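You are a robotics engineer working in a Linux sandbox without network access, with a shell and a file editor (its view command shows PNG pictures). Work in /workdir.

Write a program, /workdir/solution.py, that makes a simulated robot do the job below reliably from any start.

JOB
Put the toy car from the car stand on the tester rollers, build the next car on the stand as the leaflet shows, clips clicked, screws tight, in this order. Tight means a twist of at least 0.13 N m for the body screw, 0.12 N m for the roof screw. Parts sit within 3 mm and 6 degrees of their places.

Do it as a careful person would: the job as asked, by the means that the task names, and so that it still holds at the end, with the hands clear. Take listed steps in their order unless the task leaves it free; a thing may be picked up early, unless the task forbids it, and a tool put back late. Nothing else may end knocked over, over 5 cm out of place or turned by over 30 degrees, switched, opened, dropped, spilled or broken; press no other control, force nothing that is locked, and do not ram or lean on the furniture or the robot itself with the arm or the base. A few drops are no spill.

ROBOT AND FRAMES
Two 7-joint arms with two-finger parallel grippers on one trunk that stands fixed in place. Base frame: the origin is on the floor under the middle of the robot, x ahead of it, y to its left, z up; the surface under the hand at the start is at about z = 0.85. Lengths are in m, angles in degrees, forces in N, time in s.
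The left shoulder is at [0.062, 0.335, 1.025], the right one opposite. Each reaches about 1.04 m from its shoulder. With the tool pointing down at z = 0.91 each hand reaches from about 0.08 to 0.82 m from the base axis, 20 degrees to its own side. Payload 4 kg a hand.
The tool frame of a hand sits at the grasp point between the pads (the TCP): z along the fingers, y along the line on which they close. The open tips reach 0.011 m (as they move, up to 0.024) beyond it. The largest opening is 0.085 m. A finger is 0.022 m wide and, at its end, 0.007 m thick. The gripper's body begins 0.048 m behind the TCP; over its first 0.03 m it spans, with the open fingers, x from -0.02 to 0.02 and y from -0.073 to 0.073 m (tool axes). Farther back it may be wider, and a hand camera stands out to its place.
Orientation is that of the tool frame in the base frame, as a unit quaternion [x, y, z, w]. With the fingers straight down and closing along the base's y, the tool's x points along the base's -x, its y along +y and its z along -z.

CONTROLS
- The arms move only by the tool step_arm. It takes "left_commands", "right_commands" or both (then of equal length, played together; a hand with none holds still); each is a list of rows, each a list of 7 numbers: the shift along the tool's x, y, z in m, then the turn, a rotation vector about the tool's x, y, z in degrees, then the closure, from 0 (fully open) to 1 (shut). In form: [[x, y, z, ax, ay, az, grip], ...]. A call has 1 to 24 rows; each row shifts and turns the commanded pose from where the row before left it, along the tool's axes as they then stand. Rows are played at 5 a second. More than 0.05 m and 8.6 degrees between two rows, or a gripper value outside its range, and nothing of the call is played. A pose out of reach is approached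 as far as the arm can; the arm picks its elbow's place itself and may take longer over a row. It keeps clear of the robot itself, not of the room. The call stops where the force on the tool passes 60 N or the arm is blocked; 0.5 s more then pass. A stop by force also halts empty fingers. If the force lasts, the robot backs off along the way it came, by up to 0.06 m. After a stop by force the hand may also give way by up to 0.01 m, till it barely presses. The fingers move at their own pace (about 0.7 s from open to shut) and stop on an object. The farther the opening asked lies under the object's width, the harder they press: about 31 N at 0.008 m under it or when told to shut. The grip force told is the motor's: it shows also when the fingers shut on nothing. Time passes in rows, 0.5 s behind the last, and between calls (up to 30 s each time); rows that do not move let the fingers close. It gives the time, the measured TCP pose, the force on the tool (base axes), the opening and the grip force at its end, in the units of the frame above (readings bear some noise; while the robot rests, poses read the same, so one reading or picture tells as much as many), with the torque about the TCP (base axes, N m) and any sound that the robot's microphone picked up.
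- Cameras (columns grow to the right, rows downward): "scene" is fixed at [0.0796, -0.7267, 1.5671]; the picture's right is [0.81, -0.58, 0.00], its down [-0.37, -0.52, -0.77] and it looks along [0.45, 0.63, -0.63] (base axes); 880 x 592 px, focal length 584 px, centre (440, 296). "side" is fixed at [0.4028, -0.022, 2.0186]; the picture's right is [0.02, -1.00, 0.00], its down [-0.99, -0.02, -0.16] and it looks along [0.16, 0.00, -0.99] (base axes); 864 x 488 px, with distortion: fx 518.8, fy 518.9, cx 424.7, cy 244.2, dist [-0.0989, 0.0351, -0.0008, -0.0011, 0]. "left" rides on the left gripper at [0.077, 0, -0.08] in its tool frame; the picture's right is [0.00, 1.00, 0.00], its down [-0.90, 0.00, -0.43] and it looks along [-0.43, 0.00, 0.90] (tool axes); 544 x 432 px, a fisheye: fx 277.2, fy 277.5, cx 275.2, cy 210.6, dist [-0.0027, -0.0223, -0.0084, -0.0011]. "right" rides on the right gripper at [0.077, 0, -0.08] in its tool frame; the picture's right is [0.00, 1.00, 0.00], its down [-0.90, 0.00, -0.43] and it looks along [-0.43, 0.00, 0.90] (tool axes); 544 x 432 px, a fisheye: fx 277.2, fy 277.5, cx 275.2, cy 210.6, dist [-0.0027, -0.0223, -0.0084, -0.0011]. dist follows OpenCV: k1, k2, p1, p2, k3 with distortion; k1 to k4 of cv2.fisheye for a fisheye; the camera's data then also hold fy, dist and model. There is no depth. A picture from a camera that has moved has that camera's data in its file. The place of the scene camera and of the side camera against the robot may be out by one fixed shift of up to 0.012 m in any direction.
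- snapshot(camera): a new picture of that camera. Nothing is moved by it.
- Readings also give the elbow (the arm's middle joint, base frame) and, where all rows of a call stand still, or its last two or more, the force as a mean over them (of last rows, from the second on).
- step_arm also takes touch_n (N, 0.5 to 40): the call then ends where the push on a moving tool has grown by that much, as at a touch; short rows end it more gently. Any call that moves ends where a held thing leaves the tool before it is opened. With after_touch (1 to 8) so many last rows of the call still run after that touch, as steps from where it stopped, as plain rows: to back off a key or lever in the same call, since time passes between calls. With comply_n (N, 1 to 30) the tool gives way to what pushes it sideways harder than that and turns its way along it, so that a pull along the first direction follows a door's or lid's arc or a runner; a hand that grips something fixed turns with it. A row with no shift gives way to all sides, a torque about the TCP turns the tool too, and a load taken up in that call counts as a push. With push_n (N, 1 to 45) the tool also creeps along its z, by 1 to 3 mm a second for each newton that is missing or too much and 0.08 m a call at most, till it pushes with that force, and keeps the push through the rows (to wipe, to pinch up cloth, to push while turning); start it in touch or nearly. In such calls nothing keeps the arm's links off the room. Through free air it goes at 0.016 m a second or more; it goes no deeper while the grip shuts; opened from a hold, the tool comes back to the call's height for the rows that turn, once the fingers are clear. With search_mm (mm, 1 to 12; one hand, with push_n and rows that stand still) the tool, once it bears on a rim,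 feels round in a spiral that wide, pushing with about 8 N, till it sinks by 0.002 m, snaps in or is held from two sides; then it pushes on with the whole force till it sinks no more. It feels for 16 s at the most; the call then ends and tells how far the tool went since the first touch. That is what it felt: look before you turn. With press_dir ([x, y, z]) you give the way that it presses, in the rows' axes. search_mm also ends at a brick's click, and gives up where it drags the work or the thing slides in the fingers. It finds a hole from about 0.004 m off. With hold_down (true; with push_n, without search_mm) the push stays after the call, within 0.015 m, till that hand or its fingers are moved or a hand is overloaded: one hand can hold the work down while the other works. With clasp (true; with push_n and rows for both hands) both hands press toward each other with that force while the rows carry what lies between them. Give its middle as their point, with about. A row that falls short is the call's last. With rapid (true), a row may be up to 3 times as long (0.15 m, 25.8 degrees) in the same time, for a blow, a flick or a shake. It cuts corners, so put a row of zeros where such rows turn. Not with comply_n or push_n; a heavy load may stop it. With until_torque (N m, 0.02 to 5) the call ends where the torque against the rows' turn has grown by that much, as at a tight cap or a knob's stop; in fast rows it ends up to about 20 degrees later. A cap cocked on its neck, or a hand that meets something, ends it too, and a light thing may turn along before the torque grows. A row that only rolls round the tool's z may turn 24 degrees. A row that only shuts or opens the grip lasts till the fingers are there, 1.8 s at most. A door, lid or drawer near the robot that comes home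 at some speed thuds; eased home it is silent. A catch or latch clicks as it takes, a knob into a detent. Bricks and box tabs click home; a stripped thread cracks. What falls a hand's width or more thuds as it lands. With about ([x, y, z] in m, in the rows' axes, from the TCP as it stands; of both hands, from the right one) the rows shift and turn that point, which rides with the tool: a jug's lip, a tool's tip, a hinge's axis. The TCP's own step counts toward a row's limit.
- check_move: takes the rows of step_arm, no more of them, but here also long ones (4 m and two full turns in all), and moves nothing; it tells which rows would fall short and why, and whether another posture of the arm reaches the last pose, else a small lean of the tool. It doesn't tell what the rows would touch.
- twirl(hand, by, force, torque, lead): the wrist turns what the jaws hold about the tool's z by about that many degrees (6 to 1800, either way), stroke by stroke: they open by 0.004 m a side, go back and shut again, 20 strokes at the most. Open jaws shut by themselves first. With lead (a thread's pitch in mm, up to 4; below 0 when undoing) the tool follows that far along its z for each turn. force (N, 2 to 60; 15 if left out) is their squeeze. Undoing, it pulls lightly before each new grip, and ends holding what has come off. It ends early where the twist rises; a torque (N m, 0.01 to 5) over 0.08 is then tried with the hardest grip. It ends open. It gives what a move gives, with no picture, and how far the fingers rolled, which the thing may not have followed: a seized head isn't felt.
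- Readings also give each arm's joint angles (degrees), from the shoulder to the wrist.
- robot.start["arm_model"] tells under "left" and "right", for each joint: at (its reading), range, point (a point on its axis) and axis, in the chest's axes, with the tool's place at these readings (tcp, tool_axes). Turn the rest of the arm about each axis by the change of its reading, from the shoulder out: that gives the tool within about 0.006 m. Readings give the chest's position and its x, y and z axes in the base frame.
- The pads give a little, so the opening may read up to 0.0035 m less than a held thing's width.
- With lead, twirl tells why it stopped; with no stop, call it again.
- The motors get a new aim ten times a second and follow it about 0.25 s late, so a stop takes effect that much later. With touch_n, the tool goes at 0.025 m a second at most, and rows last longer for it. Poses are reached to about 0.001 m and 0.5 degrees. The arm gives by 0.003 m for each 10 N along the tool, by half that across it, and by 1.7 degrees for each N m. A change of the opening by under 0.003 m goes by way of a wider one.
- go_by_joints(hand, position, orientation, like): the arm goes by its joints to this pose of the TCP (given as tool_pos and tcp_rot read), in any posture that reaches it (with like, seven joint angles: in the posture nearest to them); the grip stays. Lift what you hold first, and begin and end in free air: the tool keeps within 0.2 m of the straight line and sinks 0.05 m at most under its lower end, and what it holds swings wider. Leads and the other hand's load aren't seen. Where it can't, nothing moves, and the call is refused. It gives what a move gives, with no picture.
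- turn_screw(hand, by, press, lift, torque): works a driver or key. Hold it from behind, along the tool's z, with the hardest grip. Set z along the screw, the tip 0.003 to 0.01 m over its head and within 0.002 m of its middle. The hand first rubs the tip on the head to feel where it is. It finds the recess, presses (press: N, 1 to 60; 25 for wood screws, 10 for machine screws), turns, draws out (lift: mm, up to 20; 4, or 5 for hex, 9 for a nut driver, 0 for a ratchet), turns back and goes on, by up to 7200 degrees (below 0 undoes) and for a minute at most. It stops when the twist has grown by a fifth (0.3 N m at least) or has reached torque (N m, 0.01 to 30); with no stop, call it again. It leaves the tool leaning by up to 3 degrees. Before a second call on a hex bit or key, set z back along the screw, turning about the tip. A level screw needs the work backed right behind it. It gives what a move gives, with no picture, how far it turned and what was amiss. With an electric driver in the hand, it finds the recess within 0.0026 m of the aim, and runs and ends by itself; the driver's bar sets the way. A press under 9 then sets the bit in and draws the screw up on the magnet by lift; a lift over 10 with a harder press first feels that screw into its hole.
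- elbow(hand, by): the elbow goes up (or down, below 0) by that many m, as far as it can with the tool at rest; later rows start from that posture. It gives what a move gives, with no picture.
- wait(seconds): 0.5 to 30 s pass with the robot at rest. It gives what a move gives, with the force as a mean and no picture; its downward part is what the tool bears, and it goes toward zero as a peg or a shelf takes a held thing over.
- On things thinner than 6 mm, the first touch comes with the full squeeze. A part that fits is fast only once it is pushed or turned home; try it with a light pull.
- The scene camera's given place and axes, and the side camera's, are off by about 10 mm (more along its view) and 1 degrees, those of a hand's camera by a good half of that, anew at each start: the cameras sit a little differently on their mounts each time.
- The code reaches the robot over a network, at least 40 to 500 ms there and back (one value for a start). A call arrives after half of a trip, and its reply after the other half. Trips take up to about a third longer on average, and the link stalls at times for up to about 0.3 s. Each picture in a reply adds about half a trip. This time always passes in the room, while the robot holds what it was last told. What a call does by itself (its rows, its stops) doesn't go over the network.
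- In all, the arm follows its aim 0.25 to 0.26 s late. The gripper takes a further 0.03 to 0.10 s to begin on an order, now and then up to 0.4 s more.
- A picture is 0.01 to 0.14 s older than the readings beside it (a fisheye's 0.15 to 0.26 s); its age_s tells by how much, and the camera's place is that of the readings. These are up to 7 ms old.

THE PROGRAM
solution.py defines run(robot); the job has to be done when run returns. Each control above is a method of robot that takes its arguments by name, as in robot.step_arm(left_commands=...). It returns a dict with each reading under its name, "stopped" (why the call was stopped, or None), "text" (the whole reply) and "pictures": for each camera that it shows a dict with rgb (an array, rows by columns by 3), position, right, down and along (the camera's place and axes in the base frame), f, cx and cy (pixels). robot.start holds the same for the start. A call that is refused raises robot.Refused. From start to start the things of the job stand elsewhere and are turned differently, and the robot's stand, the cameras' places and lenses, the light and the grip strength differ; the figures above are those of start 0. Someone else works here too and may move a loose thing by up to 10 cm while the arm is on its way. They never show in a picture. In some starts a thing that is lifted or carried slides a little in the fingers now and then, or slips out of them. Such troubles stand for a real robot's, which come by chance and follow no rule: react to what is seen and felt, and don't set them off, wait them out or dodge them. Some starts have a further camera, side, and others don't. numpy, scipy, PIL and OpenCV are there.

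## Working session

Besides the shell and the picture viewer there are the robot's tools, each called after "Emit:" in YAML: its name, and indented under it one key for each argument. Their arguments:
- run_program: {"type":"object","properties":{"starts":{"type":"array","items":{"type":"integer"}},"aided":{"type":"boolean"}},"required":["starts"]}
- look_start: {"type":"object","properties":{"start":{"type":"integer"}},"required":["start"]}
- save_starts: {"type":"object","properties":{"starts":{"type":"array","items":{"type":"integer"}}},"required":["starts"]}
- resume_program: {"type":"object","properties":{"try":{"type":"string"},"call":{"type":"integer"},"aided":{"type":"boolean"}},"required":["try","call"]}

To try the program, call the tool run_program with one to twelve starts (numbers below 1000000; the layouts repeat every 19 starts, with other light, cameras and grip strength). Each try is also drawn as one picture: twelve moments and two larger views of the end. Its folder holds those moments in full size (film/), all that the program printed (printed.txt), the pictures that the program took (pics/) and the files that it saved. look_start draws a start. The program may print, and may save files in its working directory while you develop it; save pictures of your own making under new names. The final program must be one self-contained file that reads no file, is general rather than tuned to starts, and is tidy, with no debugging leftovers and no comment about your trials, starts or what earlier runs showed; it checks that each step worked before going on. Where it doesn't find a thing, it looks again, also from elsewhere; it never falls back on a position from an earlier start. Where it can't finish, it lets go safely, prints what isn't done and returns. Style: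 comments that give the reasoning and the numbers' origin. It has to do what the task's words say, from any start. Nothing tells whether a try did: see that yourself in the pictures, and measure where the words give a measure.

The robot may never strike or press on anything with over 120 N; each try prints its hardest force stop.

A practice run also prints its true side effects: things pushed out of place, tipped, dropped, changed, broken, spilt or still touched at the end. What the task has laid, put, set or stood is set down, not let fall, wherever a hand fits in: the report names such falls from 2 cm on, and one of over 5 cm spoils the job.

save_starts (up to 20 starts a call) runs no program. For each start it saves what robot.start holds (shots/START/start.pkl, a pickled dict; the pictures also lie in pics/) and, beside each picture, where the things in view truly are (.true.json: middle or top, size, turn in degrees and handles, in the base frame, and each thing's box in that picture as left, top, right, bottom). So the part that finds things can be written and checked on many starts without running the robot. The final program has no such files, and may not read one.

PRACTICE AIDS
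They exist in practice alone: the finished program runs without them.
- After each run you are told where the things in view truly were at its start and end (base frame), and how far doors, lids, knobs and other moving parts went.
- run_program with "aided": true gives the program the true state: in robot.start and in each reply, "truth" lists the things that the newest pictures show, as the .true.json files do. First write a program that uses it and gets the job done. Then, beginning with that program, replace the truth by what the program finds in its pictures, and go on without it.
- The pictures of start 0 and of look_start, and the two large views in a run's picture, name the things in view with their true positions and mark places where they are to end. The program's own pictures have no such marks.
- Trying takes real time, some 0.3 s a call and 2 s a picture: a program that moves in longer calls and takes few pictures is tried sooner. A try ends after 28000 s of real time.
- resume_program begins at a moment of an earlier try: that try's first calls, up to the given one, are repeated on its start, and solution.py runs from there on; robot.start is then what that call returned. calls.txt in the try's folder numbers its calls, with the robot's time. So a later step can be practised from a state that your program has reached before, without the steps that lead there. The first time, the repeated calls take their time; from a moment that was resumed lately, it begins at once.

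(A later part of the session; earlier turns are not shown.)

```bash
cd /workdir; ls runs | tail -20; grep -v "^#" runs/019_start42/log.txt | sed -n '120,330p' | cut -c1-170
```

```text
017_start31
017_start32
017_start33
017_start34
017_start35
017_start36
017_start37
018_start0
019_start38
019_start39
019_start40
019_start41
019_start42
019_start43
019_start44
019_start45
019_start46
019_start47
019_start48
019_start49
  TROUBLE a finger came down on something
  FIND horn 0.57 [472.5 -12.2 854.2] y-7.5
  STUDY horn 0.61 [473.2 -12.2 854.2] y172.8 from [-0.1  0.2  0.3] y-0.1 n2 <true-est [ 0.2 -0.2 -0.2] y-1 t0>
  PLAN left g4 c16.8 final
  FIT confirm horn q0.61 moved [-0.5 -0.2 -0. ] r[-0.  -0.  -0.2] <true-est [ 0.7  0.  -0.2] y-1 t0>
  COL confirm 0.89
  FIT confirm horn q0.64 moved [-0.1 -0.1 -0. ] r[-0.   0.   0.1] <true-est [ 0.2 -0.1 -0.1] y-1 t0>
  FIT in_hand horn q0.52 moved [-0.2 -0.  -1.1] r[ 0.   4.9 -0. ] <true-est [0.3 0.6 1.1] y0 t3>
  FIT track chassis q0.58 moved [-0.4 -0.2  0. ] r[ 0.  -0.  -0.2] <true-est [-0.3  0.5  0.6] y1 t0>
  HOLD <true-est [0.7 0.3 0.6] y0 t3>
  FIT in_hand horn q0.35 moved [-0.4  0.  -0.7] r[-0.   2.2 -0. ] <true-est [1.1 0.3 2.5] y0 t3>
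  PRESS horn True [-0.1  0.1 -0.1] heard: snap
  FIT track chassis q0.51 moved [-0.2 -0.1  0. ] r[ 0.   0.  -0.1] <true-est [-0.3 -0.7  0.6] y-0 t0>
  FIT check_place horn q0.78 moved [ 0.5  0.3 -0. ] r[0.  0.  0.5] <true-est [-0.4  0.   0.3] y-1 t0>
  COL check_place 0.86
== ballast ring at #295 799s real 2448
  FIND ballast ring 0.79 [ 332.9 -242.9  853.9] y2.4
  STUDY ballast ring 0.79 [ 332.9 -243.   853.9] y4.5 from [-0.1  0.3 -0. ] y0.5 n2 <true-est [ 0.1 -0.1  0.1] y-7 t0>
  PLAN left g0 c6.8 final
  FIT confirm ballast ring q0.88 moved [0.1 0.  0. ] r[ 0.  -0.   0.3] <true-est [-0.  -0.1  0.1] y-22 t0>
  COL confirm 0.90
  FIT confirm ballast ring q0.85 moved [ 0.1  0.  -0. ] r[-0.  -0.   0.2] <true-est [ 0.  -0.1  0.1] y-22 t0>
  FIT in_hand ballast ring q0.86 moved [-0.  -0.3  0.5] r[ 0.2 -0.  -0. ] <true-est [ 0.4  0.1 -0.4] y-22 t0>
  FIT track chassis q0.57 moved [-0.  -1.6  0. ] r[-0.   0.  -0.2] <true-est [-0.2  0.8  0.6] y-0 t0>
  HOLD <true-est [-0.3  0.3  0. ] y-22 t0>
  FIT in_hand ballast ring q0.87 moved [-0.  -0.3  0.4] r[-0.2 -0.  -0. ] <true-est [-0.3  0.9 -0.9] y-22 t0>
  PRESS ballast ring False [-0.2 -0.3 23.2] 
  PRESS ballast ring True [-0.3  0.7 -0.3] 
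  FIT track chassis q0.56 moved [-0.  -0.4  0. ] r[-0.   0.   0.2] <true-est [-0.2  1.3  0.6] y-0 t0>
  FIT check_place ballast ring q0.83 moved [-0.2  1.2  0. ] r[ 0. -0.  0.] <true-est [ 0.2 -0.5 -0.7] y-22 t0>
  COL check_place 0.75
== left seat at #318 860s real 2672
  FIND left seat 0.51 [ 266.  -279.9  848.9] y-86.8
  STUDY left seat 0.51 [ 266.  -279.9  848.9] y-86.8 from [ 0.3 -0.1 -0.3] y-2.4 n2 <true-est [ 0.1 -0.   0.6] y-0 t0>
  PLAN left g3 c6.5 final
  FIT confirm left seat q0.57 moved [0.1 0.5 0. ] r[0.  0.  2.7] <true-est [ 0.  -0.5  0.5] y-3 t0>
  COL confirm 0.87
  FIT confirm left seat q0.54 moved [-0.   0.1 -0. ] r[0.  0.  0.1] <true-est [ 0.2 -0.1  0.6] y-0 t0>
  FIT in_hand left seat q0.62 moved [-0.2  0.1  0.5] r[-0.   4.5  0. ] <true-est [ 0.2 -0.4  1.2] y1 t1>
  FIT track chassis q0.55 moved [-0.1  2.1  0. ] r[ 0.  -0.  -0.1] <true-est [-0.1 -0.8  0.6] y-0 t0>
  HOLD <true-est [-0.3  0.1  1.3] y-0 t1>
  FIT in_hand left seat q0.71 moved [-0.2  0.   1. ] r[-0. -3. -0.] <true-est [-0.1  0.  -0.2] y-0 t1>
  SLIP [0.9 0.  1.1] y0.0 t3.0
  PRESS left seat True [ 0.  -0.2  0. ] heard: snap
  FIT track chassis q0.53 moved [0.1 0.1 0. ] r[0.  0.  0.6] <true-est [-0.8 -0.1  0.6] y0 t0>
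  FIT check_place left seat q0.75 moved [ 0.6 -0.4 -0. ] r[ 0.  -0.  -0.3] <true-est [-1.2  0.  -0.2] y-1 t0>
  COL check_place 0.86
== right seat at #341 919s real 2853
  FIND left seat 0.47 [ 347.4 -389.8  849.3] y-67.2
  STUDY right seat 0.47 [ 347.4 -389.8  849.3] y-67.2 from [-2.   4.9  3.2] y-23.0 n2 <true-est [ 0.  -0.4  0.2] y0 t0>
  PLAN right g3 c0.9 RELAY [ 346.3 -178.7  850. ] y0.0
  FIT confirm left seat q0.61 moved [ 0.2 -1.1 -0. ] r[-0.   0.  -1.1] <true-est [-0.2  0.7  0.3] y1 t0>
  COL confirm 0.87
  FIT confirm left seat q0.46 moved [ 0.  -0.3 -0.3] r[ 0.  -0.  -0.2] <true-est [ 0.  -0.1  0.5] y0 t0>
  FIT in_hand left seat q0.58 moved [-1.  -0.1 -0. ] r[-0.   0.4 -0. ] <true-est [1.2 0.  1.6] y-0 t1>
  FIND left seat 0.41 [ 345.8 -178.4  853.5] y0.5
  STUDY right seat 0.41 [ 345.8 -178.5  853.5] y0.5 t0.3 from [-0.1  0.5 -1.8] y0.5 n2 <true-est [ 0.3 -0.5  0. ] y-0 t0>
  PLAN left g3 c7.0 final
  FIT confirm left seat q0.50 moved [-0.2 -0.3 -0.1] r[ 0.   0.  -0.6] <true-est [ 0.4 -0.3  0.1] y0 t0>
  COL confirm 0.83
  FIT confirm left seat q0.45 moved [-0.1 -0.1  0. ] r[ 0.   0.  -0.5] <true-est [ 0.4 -0.5  0. ] y0 t0>
  FIT in_hand left seat q0.52 moved [-0.6  0.  -0. ] r[-0.   1.8  0. ] <true-est [0.8 0.4 1.1] y-0 t1>
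  FIT track chassis q0.50 moved [-0.1  0.3  0. ] r[-0.  -0.  -0.7] <true-est [-0.6 -0.4  0.5] y1 t0>
  HOLD <true-est [-0.  -0.1  1.2] y-0 t0>
  FIT in_hand left seat q0.66 moved [ 0.5 -0.   0.5] r[-0.  -0.1 -0. ] <true-est [-0.  -0.1  0.7] y-0 t0>
  PRESS right seat False [ 0.3 -0.7  7.1] 
  PRESS right seat False [0.  1.4 7.1] 
  PRESS right seat True [-0.2 -1.   1.2] heard: snap
  FIT track chassis q0.53 moved [ 0.6 -0.4  0. ] r[-0.  -0.  -0.2] <true-est [ 0.1 -0.2  0.5] y0 t0>
  FIT check_place left seat q0.77 moved [ 0.2 -0.7 -0. ] r[ 0.  -0.   0.4] <true-est [-1.   0.4 -0.3] y-0 t0>
  COL check_place 0.79
== dashboard at #392 1051s real 3049
  FIND dashboard 0.27 [ 263.6 -211.7  854.8] y122.8 | 0.22 [ 275.8 -215.1  854.5] y122.1
  STUDY dashboard 0.50 [ 269.7 -213.1  849.7] y122.0 from [ 0.2 -0.2  0.3] y0.2 n2 <true-est [ 0.2 -0.1 -0.2] y-0 t0>
  PLAN left g3 c2.2 final
  FIT confirm dashboard q0.62 moved [ 0.3 -0.7 -0.2] r[-0.  -0.   0.1] <true-est [-0.1  0.6 -0. ] y-0 t0>
  COL confirm 0.76
  FIT confirm dashboard q0.63 moved [ 0.  -0.1  0. ] r[-0.   0.   0.2] <true-est [ 0.2  0.  -0.3] y-0 t0>
  FIT in_hand dashboard q0.65 moved [ 0.  -1.9 -1.6] r[-0.6  0.   0. ] <true-est [0.1 1.8 1.4] y0 t0>
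  FIT track chassis q0.62 moved [-0.2 -0.6  0. ] r[-0.  -0.   0.3] <true-est [0.3 0.4 0.5] y-0 t0>
  HOLD <true-est [ 0.  -0.4 -5.3] y0 t0>
  FIT in_hand dashboard q0.38 moved [ 0.   0.1 -0.1] r[4.1 0.  0. ] <true-est [-0.   1.2 -3.6] y0 t0>
  PRESS dashboard True [ 0.1 -0.2  5.7] heard: snap
  FIT track chassis q0.69 moved [ 0.1 -0.   0.1] r[-0. -0.  0.] <true-est [0.2 0.5 0.4] y-0 t0>
  FIT check_place dashboard q0.61 moved [ 0.2 -0.8 -0. ] r[0.  0.  0.7] <true-est [-0.5 -0.4 -0.4] y-1 t0>
  COL check_place 0.62
== body at #415 1111s real 3111
  STUDY body 0.56 [ 441.1 -265.7  854.1] y-0.2 from [0.1 0.1 0. ] y-0.1 n2 <true-est [-0.1  0.7  0.4] y0 t0>
  PLAN right g0 c1.2 final
  FIT confirm body q0.81 moved [ 0.2 -0.2  0.3] r[ 0.  -0.   0.2] <true-est [-0.3  0.9  0.1] y-0 t0>
  COL confirm 0.63
  FIT confirm body q0.73 moved [ 0.1 -0.   0. ] r[0.  0.  0.1] <true-est [-0.2  0.7  0.4] y0 t0>
  FIT in_hand body q0.72 moved [ 0.  -0.8  1.4] r[-0.7 -0.  -0. ] <true-est [-0.5  1.4 -1. ] y0 t0>
  FIT track chassis q0.00 moved [-0.  0. -0.] r[ 0. -0. -0.] <true-est [0.2 0.5 0.4] y-0 t0>
  HOLD <true-est [0.1 0.9 0.4] y0 t0>
  FIT in_hand body q0.54 moved [ 0.  0. -0.] r[-0.2 -0.  -0. ] <true-est [ 0.1  1.6 -0.9] y1 t0>
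  PRESS body True [ 0.3  0.1 -0.3] 
  FIT track chassis q0.00 moved [-0.  0. -0.] r[ 0. -0. -0.] <true-est [0.2 0.5 0.4] y-0 t0>
  FIT check_place body q0.62 moved [ 0.5 -0.1  0. ] r[ 0.   0.  -0.2] <true-est [-0.3  0.6 -0.1] y-0 t0>
  COL check_place 0.73
== front body screw at #440 1178s real 3180
  FIND front body screw 0.72 [496.1 -58.  849.3] y-0.6
  STUDY front body screw 0.72 [496.1 -58.  849.3] y-2.1 from [0.  0.1 0.1] y-0.8 n2 <true-est [-0.1  0.   0.6] y172 t0>
  PLAN left g0 c0.7 final
  FIT confirm front body screw q0.75 moved [-0.   0.1 -0. ] r[0.  0.  0.3] <true-est [ 0.  -0.1  0.7] y127 t0>
  COL confirm 0.90
  FIT confirm front body screw q0.76 moved [-0.  0.  0.] r[-0.   0.  -0.1] <true-est [0.  0.  0.6] y127 t0>
  FIT in_hand front body screw q0.61 moved [-0.1  0.4  0.1] r[ 2.3 -0.  -0. ] <true-est [ 0.5 -0.3  0.6] y128 t0>
  FIT track body q0.62 moved [ 0.9 -0.6  0. ] r[-0.   0.  -0.1] <true-est [-0.7  1.1 -0.1] y-0 t0>
  HOLD <true-est [0.4 0.2 0.5] y143 t0>
  FIT in_hand front body screw q0.59 moved [ 0.   0.4 -0.5] r[ 0.4  0.  -0. ] <true-est [ 0.5 -0.6  1. ] y143 t0>
  PRESS front body screw True [-0.1  0.3  0.2] 
  FIT track body q0.60 moved [0.4 0.1 0. ] r[-0.   0.   0.7] <true-est [ 0.3  0.7 -0.1] y0 t0>
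  FIT check_place front body screw q0.90 moved [ 0.7 -0.2 -0. ] r[-0.  -0.   0.2] <true-est [-0.1  0.6 -0.2] y142 t0>
  COL check_place 0.89
  FIT track body q0.39 moved [-1.  -0.9  0. ] r[ 0.  -0.   0.7] <true-est [ 0.4  4.7 -0.1] y1 t0>
== rear body screw at #491 1388s real 3650
  FIND front body screw 0.73 [449.6 188.1 849.1] y1.3
  STUDY rear body screw 0.74 [449.6 188.1 849.2] y4.0 from [-0.3 -0.3 -0.1] y0.9 n2 <true-est [ 0.4 -0.1  0.7] y-66 t0>
  PLAN left g0 c0.5 final
  FIT confirm front body screw q0.76 moved [ 0.2 -0.1 -0.1] r[0.  0.  0.4] <true-est [-0.2 -0.3  0.8] y-126 t0>
  COL confirm 0.90
  FIT confirm front body screw q0.77 moved [ 0.2 -0.  -0.1] r[0.  0.  0.2] <true-est [-0.1 -0.4  0.9] y-126 t0>
  FIT in_hand front body screw q0.70 moved [-0.   1.  -0.9] r[ 1.7 -0.  -0. ] <true-est [-0.3 -1.2  1.8] y-126 t0>
  FIT track body q0.45 moved [ 0.   0.9 -0. ] r[-0.   0.   0.5] <true-est [ 0.4  3.7 -0.1] y0 t0>
  HOLD <true-est [ 0.4 -0.4  1. ] y-127 t0>
  FIT in_hand front body screw q0.64 moved [-0.   0.4 -0.5] r[ 0.7 -0.  -0. ] <true-est [ 0.4 -1.7  2.4] y-127 t0>
  PRESS rear body screw False [ 0.4 -0.6 11.1] 
  PRESS rear body screw False [-0.   1.1 11. ] 
  PRESS rear body screw False [ 0.3 -1.1 11.2] 
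  PRESS rear body screw False [ 1.2  0.2 11.1] 
  PRESS rear body screw False [-1.   0.6 11.2] 
  PRESS rear body screw False [ 2.   1.2 11.2] 
  PRESS rear body screw False [-1.8 -1.1 11.4] 
  PRESS rear body screw False [ 2.  -1.3 11.3] 
  PRESS rear body screw True [-1.7  1.5 -0.4] 
  FIT track body q0.55 moved [-0.9  1.6 -0. ] r[-0.   0.   0.5] <true-est [ 0.3  0.2 -0.1] y-0 t0>
  FIT check_place front body screw q0.87 moved [ 0.2  0.4 -0. ] r[-0.   0.   0.1] <true-est [-0.1 -0.4 -0.2] y-129 t0>
  COL check_place 0.89
  FIT track body q0.54 moved [ 1.2 -0.6  0. ] r[-0.   0.  -0.7] <true-est [-0.2  1.3 -0.1] y0 t0>
== roof at #571 1658s real 4707
  FIND roof 0.73 [ 348.8 -322.7  865.4] y0.1
  STUDY roof 0.73 [ 348.8 -322.7  865.4] y0.1 from [-0.1  0.1  0. ] y0.1 n2 <true-est [ 0.2 -0.3  0.1] y-0 t0>
  PLAN right g0 c6.9 final
  FIT confirm roof q0.86 moved [ 0.4 -0.2 -0.1] r[-0. -0.  0.] <true-est [-0.2 -0.1  0.3] y-0 t0>
  COL confirm 0.86
  FIT confirm roof q0.81 moved [ 0.3 -0.1 -0.1] r[-0. -0. -0.] <true-est [-0.  -0.2  0.2] y-0 t0>
  FIT in_hand roof q0.75 moved [-0.  -0.1  0.9] r[-0. -0.  0.] <true-est [-0.4  0.9  0.4] y0 t1>
  FIT track body q0.72 moved [0.  1.5 0. ] r[0.  0.  0.6] <true-est [-0.2 -0.1 -0.2] y-0 t0>
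  HOLD <true-est [-0.4  0.3  1.2] y0 t2>
  FIT in_hand roof q0.68 moved [-0.   0.2  0.6] r[ 3.1 -0.   0. ] <true-est [-0.4  0.3 -0.4] y0 t2>
  SLIP [-0.   0.4  0.6] y0.0 t3.1
  PRESS roof True [-0.8  0.4  0.3] heard: snap
  FIT track body q0.49 moved [-0.2 -0.5  0. ] r[-0.   0.   0.4] <true-est [-0.5  1.2 -0.2] y-1 t0>
  FIT check_place roof q0.81 moved [0.2 0.4 0. ] r[ 0.  -0.  -0.3] <true-est [-0.6  0.6 -0.2] y-0 t0>
  COL check_place 0.85
== roof screw at #596 1724s real 4934
  FIND roof screw 0.63 [435.  -90.9 853.1] y0.2
  STUDY roof screw 0.63 [435.  -90.9 853.1] y2.8 from [ 0.2  0.1 -0.1] y0.9 n2 <true-est [-0.  -0.1  0.8] y5 t0>
  PLAN left g0 c0.1 final
  FIT confirm front body screw q0.69 moved [-0.1 -0.1 -0. ] r[ 0.  -0.   0.1] <true-est [321.  105.9  57.8] y-82 t0>
  COL confirm 0.88
  FIT confirm front body screw q0.68 moved [-0.1 -0.  -0. ] r[0.  0.  0.3] <true-est [321.4 104.6  57.9] y-82 t0>
  FIT in_hand front body screw q0.54 moved [-0.  -0.3  0.5] r[1.2 0.  0. ] <true-est [321.1 106.1  55.8] y-82 t0>
  FIT track roof q0.67 moved [0.4 1.1 0. ] r[-0.  -0.  -0.2] <true-est [-0.7 -0.1 -0.2] y-0 t0>
  HOLD <true-est [0.2 0.1 1.2] y-40 t1>
  FIT in_hand front body screw q0.64 moved [-0.   1.2 -1.6] r[-1.2 -0.   0. ] <true-est [ 35.7 -21.9 -46.5] y-55 t0>
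  SLIP [-0.   1.  -1.6] y0.0 t1.2
  PRESS roof screw True [ 0.1 -0.9 -1.4] 
  FIT track roof q0.73 moved [1.1 0.  0. ] r[-0.   0.  -2.1] <true-est [-0.4 -0.4 -0.2] y-1 t0>
  FIT check_place front body screw q0.90 moved [-0.   0.7 -0. ] r[-0.  -0.   0.2] <true-est [ 34.9 -21.2 -20.8] y-56 t0>
  COL check_place 0.90
  FIT track roof q0.71 moved [-0.1 -1.2  0. ] r[-0.   0.  -1.3] <true-est [ 0.3  0.  -0.2] y-0 t0>
== straighten at #644 [0.9 0.2 0.5] y-1.6 t3.1
  FIT track roof q0.69 moved [-0.1 -0.2 -0. ] r[ 0.   0.  -0.5] <true-est [0.4 0.7 0.3] y-0 t0>
  FIT track roof q0.84 moved [-0.7  0.2 -0.1] r[-0.   0.   0.7] <true-est [0.  0.  1.1] y-1 t0>
  FIT track roof q0.25 moved [ 0.8 -1.2 -0.7] r[ 0.  -0.  -0.3] <true-est [ 1.2 -2.1  4.9] y1 t0>
  TROUBLE the car is not straight on its stand
END 1957.6 s real 5614
```

```bash
cd /workdir; sed -n '/== front body screw/,/== rear body/p' runs/019_start42/log.txt | grep -v "FIT\|COL" | cut -c1-330 | tail -50; echo; sed -n '/== straighten/,$p' runs/019_start42/log.txt | cut -c1-250
```

```text
  STUDY front body screw 0.72 [496.1 -58.  849.3] y-2.1 from [0.  0.1 0.1] y-0.8 n2 <true-est [-0.1  0.   0.6] y172 t0>
  PLAN left g0 c0.7 final
#447 1205s l   [495.5 -58.2 915.8] y133.0 [0.2 0.1] F [0.6, 0.3, 0.1] Tz -0.01 w 27.4 0.1 
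#448 snap
#449 1208s l   [496.2 -58.3 904.3] y133.0 [ 0.1 -0.3] F [-0.2, -0.2, 0.1] Tz 0.02 w 27.4 0.2 
#450 1210s l  {'touch_n': 5} [496.1 -58.8 894.5] y133.0 [ 0.1 -0.3] F [-0.5, -1.0, 0.9] Tz 0.02 w 27.4 0.1 
#451 1212s l   [496.  -58.8 894.2] y133.0 [ 0.  -0.3] F [0.7, -0.6, 0.0] Tz 0.0 w 14.9 35.9 
#452 snap
#453 1214s l   [495.5 -58.  934.5] y133.0 [ 0.  -0.3] F [-0.5, 1.0, -0.2] Tz 0.02 w 14.9 35.3 
#454 1219s l   [571.7 217.4 986.3] y-126.1 [-0.1 -0.1] F [-0.2, 0.1, 1.2] Tz 0.0 w 14.9 35.7 
#455 snap
  HOLD <true-est [0.4 0.2 0.5] y143 t0>
#456 1223s l   [571.9 216.7 976.3] y-126.0 [-0.1  0.1] F [0.7, 0.5, 0.4] Tz 0.03 w 14.9 35.4 
#457 1226s l   [570.8 216.4 976.1] y-126.0 [ 0.  -0.3] F [-0.2, 0.6, -0.2] Tz -0.03 w 14.9 35.5 
#458 1229s l   [571.3 217.  976.6] y-125.6 [ 0. -0.] F [-0.1, 0.6, -0.9] Tz 0.03 w 14.9 36.2 
#459 1233s l  {'touch_n': 4} [571.4 217.1 960.2] y-125.6 [-0.1 -0.1] F [-0.1, 0.1, 0.1] Tz 0.04 w 14.9 36.0 TOUCH
  PRESS front body screw True [-0.1  0.3  0.2] 
#460 1234s l   [571.5 217.1 960.2] y-125.6 [-0.1 -0.1] F [-0.7, -0.3, 0.5] Tz 0.0 w 21.0 0.0 
#461 1237s l   [ 572.1  217.1 1005.3] y-125.6 [-0.1 -0.1] F [0.0, 0.3, -0.8] Tz 0.0 w 21.0 0.1 
#462 snap
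#463 1239s l   [571.3 216.3 976.7] y-125.1 [-0.1  0.1] F [0.0, 0.7, -0.8] Tz 0.01 w 26.3 0.0 
#464 1242s l   [571.7 216.  970.9] y-125.1 [0.3 0. ] F [-0.4, 0.0, 0.0] Tz -0.02 w 26.3 0.1 
#465 1244s l  {'touch_n': 5} [571.7 216.1 956.9] y-125.1 [0.3 0. ] F [0.2, -0.1, -0.8] Tz 0.01 w 26.3 0.2 
#466 1246s l   [572.  215.3 957.2] y-97.3 [ 0.2 -0. ] F [-0.7, 0.4, -0.3] Tz 0.01 w 20.7 0.0 
#467 1252s l  {'until_torque': 0.08} [572.3 216.1 957.2] y-96.9 [ 0.1 -0.2] F [0.0, 0.0, 0.3] Tz -0.02 w 20.1 0.2 
#468 1260s l  {'until_torque': 0.08} [572.3 215.6 957.6] y-97.3 [0.  0.2] F [0.5, 0.4, -0.6] Tz -0.01 w 20.1 0.1 
#469 1266s l  {'until_torque': 0.08} [571.3 215.7 957.1] y-97.2 [-0.1  0.1] F [0.5, 0.0, 0.5] Tz -0.02 w 20.1 0.1 
#470 1272s l  {'until_torque': 0.08} [571.4 215.3 957.4] y-97.1 [ 0. -0.] F [0.0, -0.2, 0.1] Tz 0.02 w 20.1 0.0 
#471 1279s l  {'until_torque': 0.08} [571.8 216.  957. ] y-96.9 [-0.  -0.2] F [-0.8, 0.4, -0.6] Tz 0.04 w 20.1 0.1 
#472 1286s l  {'until_torque': 0.08} [572.4 216.1 957.4] y-96.9 [-0.1  0.1] F [-0.4, -0.2, -0.6] Tz 0.01 w 20.1 0.2 
#473 1292s l  {'until_torque': 0.08} [571.7 215.9 957.3] y-97.0 [0.1 0.1] F [-0.8, 0.6, 0.1] Tz 0.0 w 20.1 0.1 
#474 1298s l  {'until_torque': 0.08} [571.9 215.9 957.2] y-97.2 [-0.1  0.2] F [-0.1, -0.6, 0.2] Tz 0.01 w 20.1 0.1 
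#475 1305s l  {'until_torque': 0.08} [571.6 215.9 956.8] y-97.0 [ 0.2 -0. ] F [-0.5, -0.5, 0.4] Tz -0.02 w 20.1 0.0 
#476 1311s l  {'until_torque': 0.08} [571.5 216.2 957.2] y-96.8 [-0.1  0.1] F [0.3, -0.4, 0.5] Tz 0.03 w 20.1 0.0 
#477 1318s l  {'until_torque': 0.08} [571.8 215.5 957.3] y-97.0 [-0.  -0.2] F [-0.1, 0.2, 0.5] Tz 0.01 w 20.1 0.1 
#478 1324s l  {'until_torque': 0.08} [571.9 216.2 957.4] y-97.0 [-0.2  0. ] F [0.1, 0.2, -0.7] Tz -0.03 w 20.1 0.0 
#479 1332s l  {'until_torque': 0.08} [571.7 216.  957.4] y-96.9 [0.2 0.2] F [-0.2, 0.3, -0.5] Tz 0.02 w 20.1 0.1 
#480 1338s l  {'until_torque': 0.08} [571.6 215.8 957.3] y-97.0 [ 0.2 -0.2] F [0.0, -0.4, -0.4] Tz -0.01 w 20.1 0.0 
#481 1344s l  {'until_torque': 0.08} [572.4 215.8 957.4] y-96.9 [ 0.1 -0.1] F [-0.2, 0.1, 0.4] Tz -0.02 w 20.1 0.0 
#482 1351s l  {'until_torque': 0.08} [572.2 216.1 957.5] y-97.0 [0.1 0.1] F [0.3, 0.5, 0.4] Tz -0.03 w 20.1 0.0 
#483 1357s l  {'until_torque': 0.08} [572.6 215.3 957.3] y-97.0 [0.  0.2] F [-0.1, -0.6, 0.7] Tz 0.01 w 20.1 0.0 
#484 1364s l  {'until_torque': 0.08} [571.8 216.5 957.2] y-97.1 [-0.1  0.1] F [0.0, 1.0, -0.4] Tz 0.0 w 20.1 0.1 
#485 1369s l  {'until_torque': 0.08} [570.9 215.2 957.8] y-119.6 [0.5 0.1] F [-0.1, -0.8, 0.0] Tz -0.03 w 14.5 10.9 stopped in row 14 (left hand): the torque grew by the amount asked; the commanded pose is now the measured one
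#486 1370s l   [570.5 215.7 957.7] y-119.5 [0.5 0.1] F [0.7, 0.0, -0.3] Tz 0.0 w 20.0 0.0 
#487 1372s l   [571.6 216.1 957.3] y-97.3 [0.  0.2] F [-0.5, 1.2, -0.1] Tz 0.0 w 20.0 0.0 
#488 1384s l twirl {'by': 56, 'force': 15, 'torque': 0.17, 'lead': 1} [571.8 216.6 957.6] y-116.0 [0.3 0.6] F [-0.3, -0.6, -0.6] Tz 0.0 w 22.2 0.1 fingers rolled: 10.0 strokes: 2 stopped: the twist at the wrist rose to the torque asked for
#489 1385s l   [571.5 215.7 957.2] y-124.9 [ 0. -0.] F [-0.8, 0.4, 0.0] Tz -0.02 w 22.2 0.0 
#490 1388s l   [ 571.5  216.2 1002.3] y-124.9 [ 0. -0.] F [-0.8, -0.9, 0.5] Tz -0.02 w 22.2 0.0 
#491 snap
== rear body screw at #491 1388s real 3650

== straighten at #644 [0.9 0.2 0.5] y-1.6 t3.1
#645 1923s l   [599.3 255.6 979. ] y-126.8 [-0.3 -0.2] F [-0.6, -0.1, 0.4] Tz -0.02 w 70.1 0.1 
#646 1925s l  {'touch_n': 5} [599.  256.2 958.4] y-126.7 [-0.3 -0.2] F [-0.6, -0.6, 0.3] Tz 0.04 w 70.1 0.1 
#647 1927s l   [599.1 256.4 958.9] y-126.7 [-0.2 -0.2] F [-0.5, 0.3, 0.5] Tz 0.01 w 56.9 35.4 
#648 1928s l   [598.3 256.8 958.8] y-125.5 [-0.2 -0.4] F [1.6, 0.1, 2.6] Tz -0.01 w 56.9 35.2 
#649 1930s l   [597.9 257.  957.7] y-125.1 [-0.2 -0.4] F [0.1, -1.0, -0.6] Tz 0.02 w 69.7 0.0 
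#650 1932s l   [ 598.4  256.8 1002.5] y-125.1 [-0.2 -0.4] F [-0.9, -0.1, -0.8] Tz 0.0 w 70.0 0.1 
#651 snap
  FIT track roof q0.69 moved [-0.1 -0.2 -0. ] r[ 0.   0.  -0.5] <true-est [0.4 0.7 0.3] y-0 t0>
#652 1934s l   [597.6 256.7 978.6] y-125.5 [-0.3 -0.3] F [-0.4, 0.3, -0.1] Tz 0.0 w 70.0 0.2 
#653 1937s l  {'touch_n': 5} [598.  256.8 957.4] y-125.5 [-0.2 -0.4] F [0.4, -0.3, 0.3] Tz 0.0 w 69.3 0.0 
#654 1939s l   [597.9 257.1 957.7] y-125.5 [-0.2 -0.4] F [-1.0, -0.1, 0.3] Tz 0.01 w 56.9 35.4 
#655 1940s l   [597.7 257.4 957.8] y-125.5 [-0.3 -0.4] F [-0.1, -1.1, 0.9] Tz 0.0 w 56.9 36.0 
#656 1942s l   [598.4 258.  957.1] y-125.1 [-0.1  0.1] F [-0.6, -0.4, 0.0] Tz 0.02 w 70.7 0.1 
#657 1944s l   [ 597.8  257.7 1002.2] y-125.1 [-0.1  0.1] F [0.3, 0.0, 0.3] Tz -0.02 w 70.7 0.0 
#658 snap
  FIT track roof q0.84 moved [-0.7  0.2 -0.1] r[-0.   0.   0.7] <true-est [0.  0.  1.1] y-1 t0>
#659 1946s l   [597.7 257.9 976.1] y-124.6 [-0.1  0.1] F [-0.3, 0.4, -1.6] Tz -0.01 w 70.7 0.1 
#660 1948s l  {'touch_n': 5} [597.4 258.3 955.2] y-124.6 [-0.1  0.1] F [-1.0, -0.7, -0.5] Tz 0.02 w 70.7 0.1 
#661 1951s l   [597.6 258.4 955.7] y-124.6 [ 0. -0.] F [0.0, 0.3, -0.3] Tz 0.02 w 56.8 35.7 
#662 1953s l   [597.8 258.9 955.7] y-124.8 [-0.2 -0.1] F [-1.0, -5.2, 8.6] Tz 0.26 w 56.8 35.3 
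#663 1955s l   [597.8 258.8 955.7] y-124.7 [-0.1 -0.1] F [0.2, -0.1, 0.2] Tz 0.01 w 71.0 0.1 
#664 1958s l   [597.8 262.6 996.1] y-125.2 [-0.2 -0.1] F [1.0, 0.0, 0.0] Tz 0.03 w 71.0 0.0 
#665 snap
  FIT track roof q0.25 moved [ 0.8 -1.2 -0.7] r[ 0.  -0.  -0.3] <true-est [ 1.2 -2.1  4.9] y1 t0>
  TROUBLE the car is not straight on its stand
END 1957.6 s real 5614
```

```bash
cd /workdir; ls runs/019_start42 | grep -v pkl; cat runs/019_start42/printed.txt | cut -c1-300 | head -60
```

```text
calls.txt
film
film.png
log.txt
pics
printed.txt
solution.py
old car: it did not go in
motor axle: it slipped out of the fingers
motor axle: it slipped out of the fingers
horn: a finger came down on something
gave up: the car is not straight on its stand
all parts are fitted
```

```bash
cd /workdir; sed -n '/== motor axle/,/== front axle/p' runs/019_start42/log.txt | cut -c1-210 | grep -v snap | head -80
```

```text
== motor axle at #166 478s real 1582
#167 483s l   [ 430.9 -134.2  945. ] y59.9 [12.8 -7.2] F [-0.5, 0.2, 0.2] Tz 0.01 w 60.4 0.0 
#169 490s l   [ 445.  -110.9  946.4] y-131.5 [-10.7   6.2] F [-0.9, -0.1, 1.0] Tz 0.02 w 60.4 0.0 
#170 492s l   [ 445.9 -108.7  944.3] y-119.7 [-12.5   7.2] F [0.3, 0.6, 0.1] Tz 0.01 w 60.4 0.0 
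  STUDY motor axle 0.54 [ 438.7 -125.1  868.9] y-1.0 from [-0.2 -0.   0.1] y-1.2 n2 <true-est [ 0.3 -3.8  6.1] y1 t0>
  PLAN left g0 c1.6 final
#172 498s l   [ 438.6 -124.9  928.4] y89.1 [ 0. -0.] F [-0.4, 0.2, 0.3] Tz 0.01 w 42.6 0.1 
  FIT confirm motor axle q0.56 moved [-0.   0.6 -0. ] r[0.  0.  1.6] <true-est [ 0.2 -4.4  6.2] y-1 t0>
  COL confirm 0.90
  FIT confirm motor axle q0.57 moved [0.  0.1 0.1] r[ 0. -0.  0.] <true-est [ 0.3 -3.9  6. ] y1 t0>
#174 502s l   [ 438.8 -125.4  916.4] y89.1 [ 0. -0.] F [0.2, -0.1, -1.1] Tz -0.01 w 42.6 0.1 
#175 504s l  {'touch_n': 5} [ 438.5 -125.7  906. ] y89.1 [ 0.2 -0. ] F [-0.1, 0.7, -0.2] Tz -0.04 w 42.6 0.2 
#176 506s l   [ 438.7 -125.8  906.9] y89.1 [ 0. -0.] F [0.4, -0.6, 0.4] Tz 0.03 w 36.2 35.4 
  FIT in_hand motor axle q0.52 moved [-0.  -0.2  2.6] r[ 2.9 -0.   0. ] <true-est [ 0.3 -3.6  3.6] y1 t0>
#178 509s l   [ 439.  -125.7  946.7] y89.1 [ 0.3 -0. ] F [0.6, 0.4, 0.6] Tz -0.03 w 0.0 28.3 stopped in row 5 (left hand): the held thing left the tool; the commanded pose is now the measured one
  TROUBLE it slipped out of the fingers
#179 511s l   [ 438.9 -125.7  946.4] y89.1 [ 0.3 -0. ] F [-0.8, -0.1, 0.5] Tz 0.0 w 9.7 0.1 
#180 513s l   [ 439.3 -127.   987.2] y89.1 [ 0.3 -0. ] F [-0.8, 0.1, 0.8] Tz -0.03 w 9.7 0.1 
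#181 516s l   [ 432.3 -133.8  925.6] y60.1 [12.7 -7.3] F [-0.1, -0.6, 0.0] Tz 0.01 w 60.5 0.1 
#183 522s l   [ 445.2 -111.3  946.2] y-135.7 [-10.3   5.7] F [0.2, 1.1, 0.1] Tz 0.02 w 60.5 0.1 
#184 525s l   [ 445.9 -108.6  926. ] y-119.8 [-12.5   7.4] F [-0.3, 0.2, 1.0] Tz 0.03 w 60.5 0.0 
  STUDY motor axle 0.22 [ 449.1 -113.8  856.9] y-0.2 from [10.1 11.   6.9] y-0.2 n2 <true-est [ -9.1 -14.3  18.1] y0 t0>
#186 529s l   [ 439.3 -108.8 1047.2] y-89.8 [10.6  0. ] F [0.5, -0.4, 0.2] Tz -0.01 w 60.5 0.1 
#188 534s l   [ 455.6 -125.8 1048. ] y179.9 [  0.1 -10.4] F [0.1, 0.7, -0.1] Tz -0.03 w 60.5 0.0 
#190 540s l   [ 431.4 -140.1 1047.2] y60.1 [-8.8  5.1] F [-0.8, -0.6, -0.6] Tz -0.01 w 60.5 0.1 
  FIND motor axle 0.57 [ 440.2 -124.3  869.7] y0.1
#192 544s l   [ 433.3 -132.5  945.2] y60.3 [12.7 -7.1] F [0.1, -1.3, 0.0] Tz 0.02 w 60.5 0.1 
#194 551s l   [ 446.7 -110.5  946.5] y-132.0 [-10.8   6.2] F [0.5, 0.7, -0.4] Tz 0.01 w 60.5 0.0 
#195 553s l   [ 447.4 -108.4  945.5] y-119.7 [-12.5   7.2] F [-0.1, 0.6, 0.1] Tz 0.01 w 60.5 0.1 
  STUDY motor axle 0.55 [ 439.7 -124.4  869. ] y-0.8 from [-0.4 -0.2 -0.7] y-0.9 n2 <true-est [ 0.3 -3.6  6. ] y1 t0>
  PLAN left g0 c1.6 final
#197 559s l   [ 439.6 -125.1  928.7] y89.1 [ 0.3 -0. ] F [-0.2, -0.5, 0.6] Tz 0.02 w 41.6 0.1 
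  FIT confirm motor axle q0.59 moved [-0.   0.2  0. ] r[-0.  -0.   0.7] <true-est [ 0.3 -3.7  6. ] y0 t0>
  COL confirm 0.89
  FIT confirm motor axle q0.59 moved [-0.  0.  0.] r[ 0. -0.  0.] <true-est [ 0.3 -3.6  5.9] y1 t0>
#199 563s l   [ 439.7 -125.8  916.7] y89.1 [ 0.3 -0. ] F [0.0, 0.7, 0.0] Tz 0.02 w 41.6 0.1 
#200 567s l   [ 439.6 -124.3  915.7] y89.2 [ 0.2 -0. ] F [-0.6, -0.4, -0.2] Tz 0.02 w 41.6 0.0 
#201 568s l  {'touch_n': 5} [ 439.9 -123.8  906.2] y89.1 [ 0.2 -0. ] F [0.7, -0.3, 1.5] Tz -0.02 w 41.6 0.1 
#202 570s l   [ 440.2 -123.7  906.6] y89.2 [ 0.2 -0. ] F [0.5, 0.1, 0.8] Tz 0.02 w 36.1 35.1 
  FIT in_hand motor axle q0.55 moved [-0.  -0.2  2.2] r[ 3.1 -0.   0. ] <true-est [-0.2 -3.3  3.9] y1 t0>
#204 573s l   [ 439.6 -124.4  946.7] y89.2 [ 0.2 -0. ] F [-0.1, 1.2, 0.2] Tz 0.03 w 0.1 20.7 stopped in row 5 (left hand): the held thing left the tool; the commanded pose is now the measured one
  TROUBLE it slipped out of the fingers
#205 575s l   [ 439.5 -124.4  946.3] y89.2 [ 0.2 -0. ] F [0.3, 0.1, -0.6] Tz 0.01 w 10.2 0.0 
#206 577s l   [ 439.6 -124.1  987.2] y89.2 [ 0.2 -0. ] F [0.1, -0.1, 0.1] Tz -0.01 w 10.2 0.1 
#207 580s l   [ 433.  -132.6  925.5] y59.7 [12.7 -7.1] F [-0.4, -0.6, 0.0] Tz 0.01 w 60.1 0.2 
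#209 586s l   [ 445.1 -110.6  946.6] y-135.9 [-10.1   6. ] F [-0.1, -0.4, 0.6] Tz 0.03 w 60.1 0.0 
#210 589s l   [ 446.  -107.9  925.6] y-120.3 [-12.5   7.4] F [0.5, -0.9, -0.8] Tz 0.05 w 60.1 0.2 
  STUDY motor axle 0.22 [ 449.4 -116.1  857.1] y-0.9 from [9.8 8.9 7.1] y-0.9 n2 <true-est [ -9.3 -14.   17.9] y-3 t0>
#212 593s l   [ 440.2 -108.3 1047. ] y-89.9 [10.5 -0.1] F [0.1, -0.4, -0.7] Tz 0.02 w 60.1 0.0 
#214 599s l   [ 456.8 -124.6 1046.8] y-180.0 [  0.1 -10.3] F [0.2, -0.5, 0.0] Tz 0.01 w 60.1 0.0 
#216 605s l   [ 432.  -139.5 1047.2] y59.9 [-8.8  5.2] F [-0.4, -0.4, -0.6] Tz -0.01 w 60.1 0.0 
  FIND motor axle 0.60 [ 440.4 -125.9  869.7] y-3.9
#218 609s l   [ 433.2 -132.4  945.5] y55.9 [12.  -8.1] F [-0.1, -0.1, -0.2] Tz 0.02 w 60.1 0.0 
#220 616s l   [ 447.7 -112.1  945.9] y-136.1 [-10.5   7. ] F [0.1, -0.5, 0.5] Tz 0.0 w 60.1 0.1 
#221 618s l   [ 448.8 -110.2  945.3] y-124.3 [-11.6   8.3] F [-0.3, 0.5, 0.4] Tz 0.03 w 60.1 0.0 
  STUDY motor axle 0.55 [ 440.2 -125.6  869.1] y-5.2 from [-0.2  0.2 -0.6] y-1.2 n2 <true-est [-0.2 -4.4  5.9] y1 t0>
  PLAN left g0 c1.6 final
#223 625s l   [ 439.8 -125.3  928.1] y84.7 [0.1 0.1] F [0.9, -0.3, 0.0] Tz 0.01 w 42.2 0.1 
  FIT confirm motor axle q0.58 moved [-0.3 -0.3 -0. ] r[ 0.  -0.   1.7] <true-est [-0.  -4.1  5.9] y-1 t0>
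  COL confirm 0.90
  FIT confirm motor axle q0.58 moved [-0.1 -0.1 -0. ] r[ 0.  -0.   0.2] <true-est [-0.1 -4.3  5.9] y1 t0>
#225 630s l   [ 439.5 -125.4  916.8] y84.8 [0.1 0.1] F [0.2, -0.4, -0.1] Tz -0.02 w 42.2 0.1 
#226 632s l   [ 440.  -125.4  916.3] y84.8 [ 0.1 -0.4] F [-0.3, 0.3, 0.6] Tz 0.02 w 42.2 0.1 
#227 634s l  {'touch_n': 5} [ 439.8 -125.5  906.1] y84.8 [ 0.1 -0.3] F [-0.3, 1.0, 0.1] Tz 0.03 w 42.2 0.4 
#228 636s l   [ 439.7 -125.6  906.8] y84.7 [ 0. -0.] F [-1.7, 0.5, 2.3] Tz -0.01 w 36.0 35.3 
  FIT in_hand motor axle q0.59 moved [-0.  -0.8  2.3] r[ 3. -0.  0.] <true-est [ 0.4 -3.3  3.8] y0 t0>
#230 642s l   [ 439.3 -125.4  945.9] y84.8 [ 0.2 -0.2] F [0.7, 0.1, -0.2] Tz -0.03 w 36.0 35.5 
#231 646s l   [616.5 281.  953.4] y54.3 [ 0.1 -0.1] F [-0.5, 0.1, -0.6] Tz 0.01 w 36.0 35.8 
  FIT track chassis q0.53 moved [ 0.2 -0.3  0. ] r[ 0. -0.  0.] <true-est [-0.6  0.5  0.7] y0 t0>
  HOLD <true-est [ 0.2 -5.1  3.3] y-0 t1>
  FIT in_hand motor axle q0.65 moved [-0.  -0.5 -2.2] r[-3.5  0.  -0. ] <true-est [ 0.2 -3.9  3.2] y-0 t1>
  SLIP [-0.  -0.8 -2. ] y-0.0 t3.5
#233 650s l   [614.8 278.1 944.4] y54.3 [ 2.9 -2.1] F [0.0, 0.4, -0.2] Tz -0.01 w 36.0 36.8 
#235 655s l   [614.9 278.1 932.9] y54.3 [ 2.9 -2.1] F [0.5, -0.2, 0.1] Tz 0.0 w 40.1 0.1 
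#236 658s l   [614.9 278.6 977.1] y54.3 [ 2.9 -2.1] F [0.5, -0.1, 0.6] Tz 0.03 w 40.1 0.0 
  FIT track chassis q0.56 moved [-0.3 -0.8  0. ] r[ 0.  -0.  -0.2] <true-est [0.3 0.5 0.6] y-0 t0>
  FIT check_place motor axle q0.62 moved [-0.   0.6  0. ] r[0.  0.  0.5] <true-est [-0.5 -4.   6.3] y-1 t0>
  COL check_place 0.88
== front axle at #237 658s real 1995
```

```bash
cd /workdir; for s in 42 44 47; do echo "--- $s"; grep "^==\|HOLD\|SLIP\|TROUBLE\|PRESS\|PLAN" runs/019_start$s/log.txt | cut -c1-110 | awk '/^==/{printf "\n"} {printf "%s |", $0}' | sed 's/  */ /g; s/<true-est//g' | cut -c1-900; done
```

```text
--- 42

== old car at #0 0s real 0 | PLAN right g0 c0.4 final | HOLD  [ 0.1 1.8 -3.4] y-0 t1> | SLIP [-0. -2.2 1.2] y0.0 t2.5 | PRESS old car False [-0.2 -0.4 8.8] | PRESS old car False [0.1 0.9 9. ] | PRESS old car False [ 0.1 -2.3 7.4] | PRESS old car False [ 1.6 -1.2 7.9] | PRESS old car False [-1.2 -1.9 7.6] | PRESS old car False [2. 1.2 9. ] | PRESS old car False [-1.2 -2.2 7.5] | PRESS old car False [ 2. -2. 7.9] | PRESS old car False [-1.2 0.2 8.8] | PRESS old car False [0.5 1.1 8.8] | PRESS old car False [-0.1 -3.5 6.1] | PRESS old car False [ 2.7 -0.4 8. ] | PRESS old car False [-2.4 -0.8 7.5] | TROUBLE it did not go in | PLAN right g0 c0.4 final | HOLD  [-0.1 0.4 -3.2] y-0 t1> | PRESS old car True [-0.5 -0.9 3.3] |
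== chassis at #144 418s real 1449 | PLAN left g0 c1.6 final | HOLD  [-0.5 0.5 0.9] y0 t0> | PRESS chassis True [ 0.4 -0.3 -0.1] |
== motor axle at #166 478s real 1582 | PLAN left g0 c1.6 final | TROUBLE it slipped out of the fingers | PLAN left g0 c1.6 final | TROUBLE it slipped out of the fingers | PLAN left g0 c1.6 final | HOLD  [ 0.2 -5.1 3.3] y-0 t1> | SLIP [-0. -0.8 -2. ] y-0.0 t3.5 | PRESS motor axle True [ 0.1 -0.3 0.6] heard: snap |
== front axle at #237 658s real 1995 | PLAN left g0 c1.1 final | HOLD  [-0.2 0.2 5.3] y1 t0> | PRESS front axle True [ 0.5 -0.1 0. ] heard: snap |
== horn at #260 715s real 2137 | PLAN left g3 c14.9 final | TROUBLE a finger came down on something | PLAN left g4 c16.8 final | HOLD  [0.7 0.3 0.6] y0 t3> | PRESS horn True [-0.1 0.1 -0.1] heard: snap |
== ballast ring at #295 799s real 2448 | PLAN left g0 c6.8 final | HOLD  [-0.3 0.3 0. ] y-22 t0> | PRESS ballast ring False [-0.2 -0.3 23.2] | PRESS ballast ring True [-0.3 0.7 -0.3] |
== left seat at #318 860s real 2672 | PLAN left g3 c6.5 final | HOLD  [-0.3 0.1 1.3] y-0 t1> | SLIP [0.9 0. 1.1] y0.0 t3.0 | PRESS left seat True [ 0. -0.2 0. ] heard: snap |
== right seat at #341 919s real 2853 | PLAN right g3 c0.9 RELAY [ 346.3 -178.7 850. ] y0.0 | PLAN left g3 c7.0 final | HOLD  [-0. -0.1 1.2] y-0 t0> | PRESS right seat False [ 0.3 -0.7 7.1] | PRESS right seat False [0. 1.4 7.1] | PRESS right seat True [-0.2 -1. 1.2] heard: snap |
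== dashboard at #392 1051s real 3049 | PLAN left g3 c2.2 final | HOLD  [ 0. -0.4 -5.3] y0 t0> | PRESS dashboard True [ 0.1 -0.2 5.7] heard: snap |
== body at #415 1111s real 3111 | PLAN right g0 c1.2 final | HOLD  [0.1 0.9 0.4] y0 t0> | PRESS body True [ 0.3 0.1 -0.3] |
== front body screw at #440 1178s real 3180 | PLAN left g0 c0.7 final | HOLD  [0.4 0.2 0.5] y143 t0> | PRESS front body screw True [-0.1 0.3 0.2] |
== rear body screw at #491 1388s real 3650 | PLAN left g0 c0.5 final | HOLD  [ 0.4 -0.4 1. ] y-127 t0> | PRESS rear body screw False [ 0.4 -0.6 11.1] | PRESS rear body screw False [-0. 1.1 11. ] | PRESS rear body screw False [ 0.3 -1.1 11.2] | PRESS rear body screw False [ 1.2 0.2 11.1] | PRESS rear body screw False [-1. 0.6 11.2] | PRESS rear body screw False [ 2. 1.2 11.2] | PRESS rear body screw False [-1.8 -1.1 11.4] | PRESS rear body screw False [ 2. -1.3 11.3] | PRESS rear body screw True [-1.7 1.5 -0.4] |
== roof at #571 1658s real 4707 | PLAN right g0 c6.9 final | HOLD  [-0.4 0.3 1.2] y0 t2> | SLIP [-0. 0.4 0.6] y0.0 t3.1 | PRESS roof True [-0.8 0.4 0.3] heard: snap |
== roof screw at #596 1724s real 4934 | PLAN left g0 c0.1 final | HOLD  [0.2 0.1 1.2] y-40 t1> | SLIP [-0. 1. -1.6] y0.0 t1.2 | PRESS roof screw True [ 0.1 -0.9 -1.4] |
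== straighten at #644 [0.9 0.2 0.5] y-1.6 t3.1 | TROUBLE the car is not straight on its stand |
--- 44

== old car at #0 0s real 0 | PLAN right g1 c1.6 final | HOLD  [ 0.3 0.6 -3.2] y-0 t0> | SLIP [ 0. 0.6 -1.1] y-0.0 t0.3 | PRESS old car True [-0.3 0.5 3.3] |
== chassis at #73 247s real 988 | PLAN left g0 c1.8 final | HOLD  [-0. 0.8 1.2] y-0 t1> | PRESS chassis True [0.7 0.9 0.1] |
== motor axle at #94 307s real 1110 | PLAN left g0 c1.8 final | HOLD  [-0.1 -4. 5.4] y0 t0> | PRESS motor axle True [0. 0.1 0.3] heard: snap |
== front axle at #116 364s real 1226 | PLAN left g0 c1.2 final | HOLD  [0.4 0. 4.5] y1 t0> | PRESS front axle True [ 0.2 -0.2 0.4] heard: snap |
== horn at #138 422s real 1346 | PLAN left g3 c14.9 final | HOLD  [ 0.1 -0.1 -0.4] y180 t0> | SLIP [-0. -0.1 -1.2] y0.0 t4.9 | PRESS horn True [ 0.1 0.7 -1. ] heard: snap |
== ballast ring at #162 487s real 1484 | PLAN left g0 c6.9 final | TROUBLE a finger came down on something | PLAN left g0 c7.5 final | TROUBLE a finger came down on something | PLAN left g0 c26.9 final | TROUBLE a finger came down on something | PLAN left g0 c26.8 final | TROUBLE a finger came down on something | PLAN left g0 c26.8 final | TROUBLE a finger came down on something | PLAN left g0 c26.8 final | TROUBLE a finger came down on something | PLAN left g0 c26.8 final | TROUBLE a finger came down on something | PLAN left g0 c26.8 final | TROUBLE a finger came down on something |
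--- 47

== old car at #0 0s real 0 | PLAN right g0 c0.4 final | HOLD  [ 0.3 0.7 -3.8] y-0 t0> | PRESS old car True [ 0.9 -0.1 4.8] |
== chassis at #71 235s real 971 | PLAN left g0 c1.5 final | HOLD  [-0. 0. 0.6] y0 t0> | PRESS chassis True [ 1.3 -0.7 -0.3] |
== motor axle at #94 298s real 1100 | PLAN left g1 c3.6 final | HOLD  [ 0.6 -4.1 6.9] y1 t0> | SLIP [-0. -1.2 3.1] y0.0 t0.9 | PRESS motor axle True [0.1 0. 3. ] heard: snap |
== front axle at #119 364s real 1229 | PLAN left g0 c1.2 final | HOLD  [ 0.1 -0.5 4.7] y-0 t0> | PRESS front axle True [-0.4 1.2 0.5] heard: snap |
== horn at #142 423s real 1356 | PLAN left g3 c15.0 final | HOLD  [-0. 0.6 0.2] y180 t1> | SLIP [-0. -0.8 0.4] y-0.0 t8.6 | PRESS horn True [ 0.3 -0.4 0.3] |
== ballast ring at #166 489s real 1501 | PLAN left g0 c6.7 final | HOLD  [-0.1 -0.4 -0.5] y22 t0> | PRESS ballast ring True [0.6 0.8 0.1] |
== left seat at #189 548s real 1636 | PLAN left g3 c6.4 final | HOLD  [-0.2 -0.4 1.4] y-1 t0> | PRESS left seat True [ 0.4 -0.3 -1. ] heard: snap |
== right seat at #212 605s real 1758 | PLAN right g3 c0.6 RELAY [456.3 131.3 850. ] y0.0 | TROUBLE a pose is out of reach | PLAN right g7 c7.4 RELAY [456.3 131.3 850. ] y0.0 | TROUBLE a pose is out of reach | PLAN right g6 c8.2 RELAY [456.3 131.3 850. ] y0.0 | TROUBLE a pose is out of reach | PLAN right g22 c10.3 RELAY [456.3 131.3 850. ] y0.0 | PLAN left g3 c6.5 final | HOLD  [-0.1 0. 0.5] y-0 t0> | SLIP [ 0.1 -0.1 -0.3] y-0.0 t2.8 | PRESS right seat True [-0.6 0.1 -0.4] heard: snap |
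== dashboard at #321 895s real 2634 | PLAN right g4 c2.8 final | TROUBLE a pose is out of reach | TROUBLE a pose is out of reach | TROUBLE a pose is out of reach |
```

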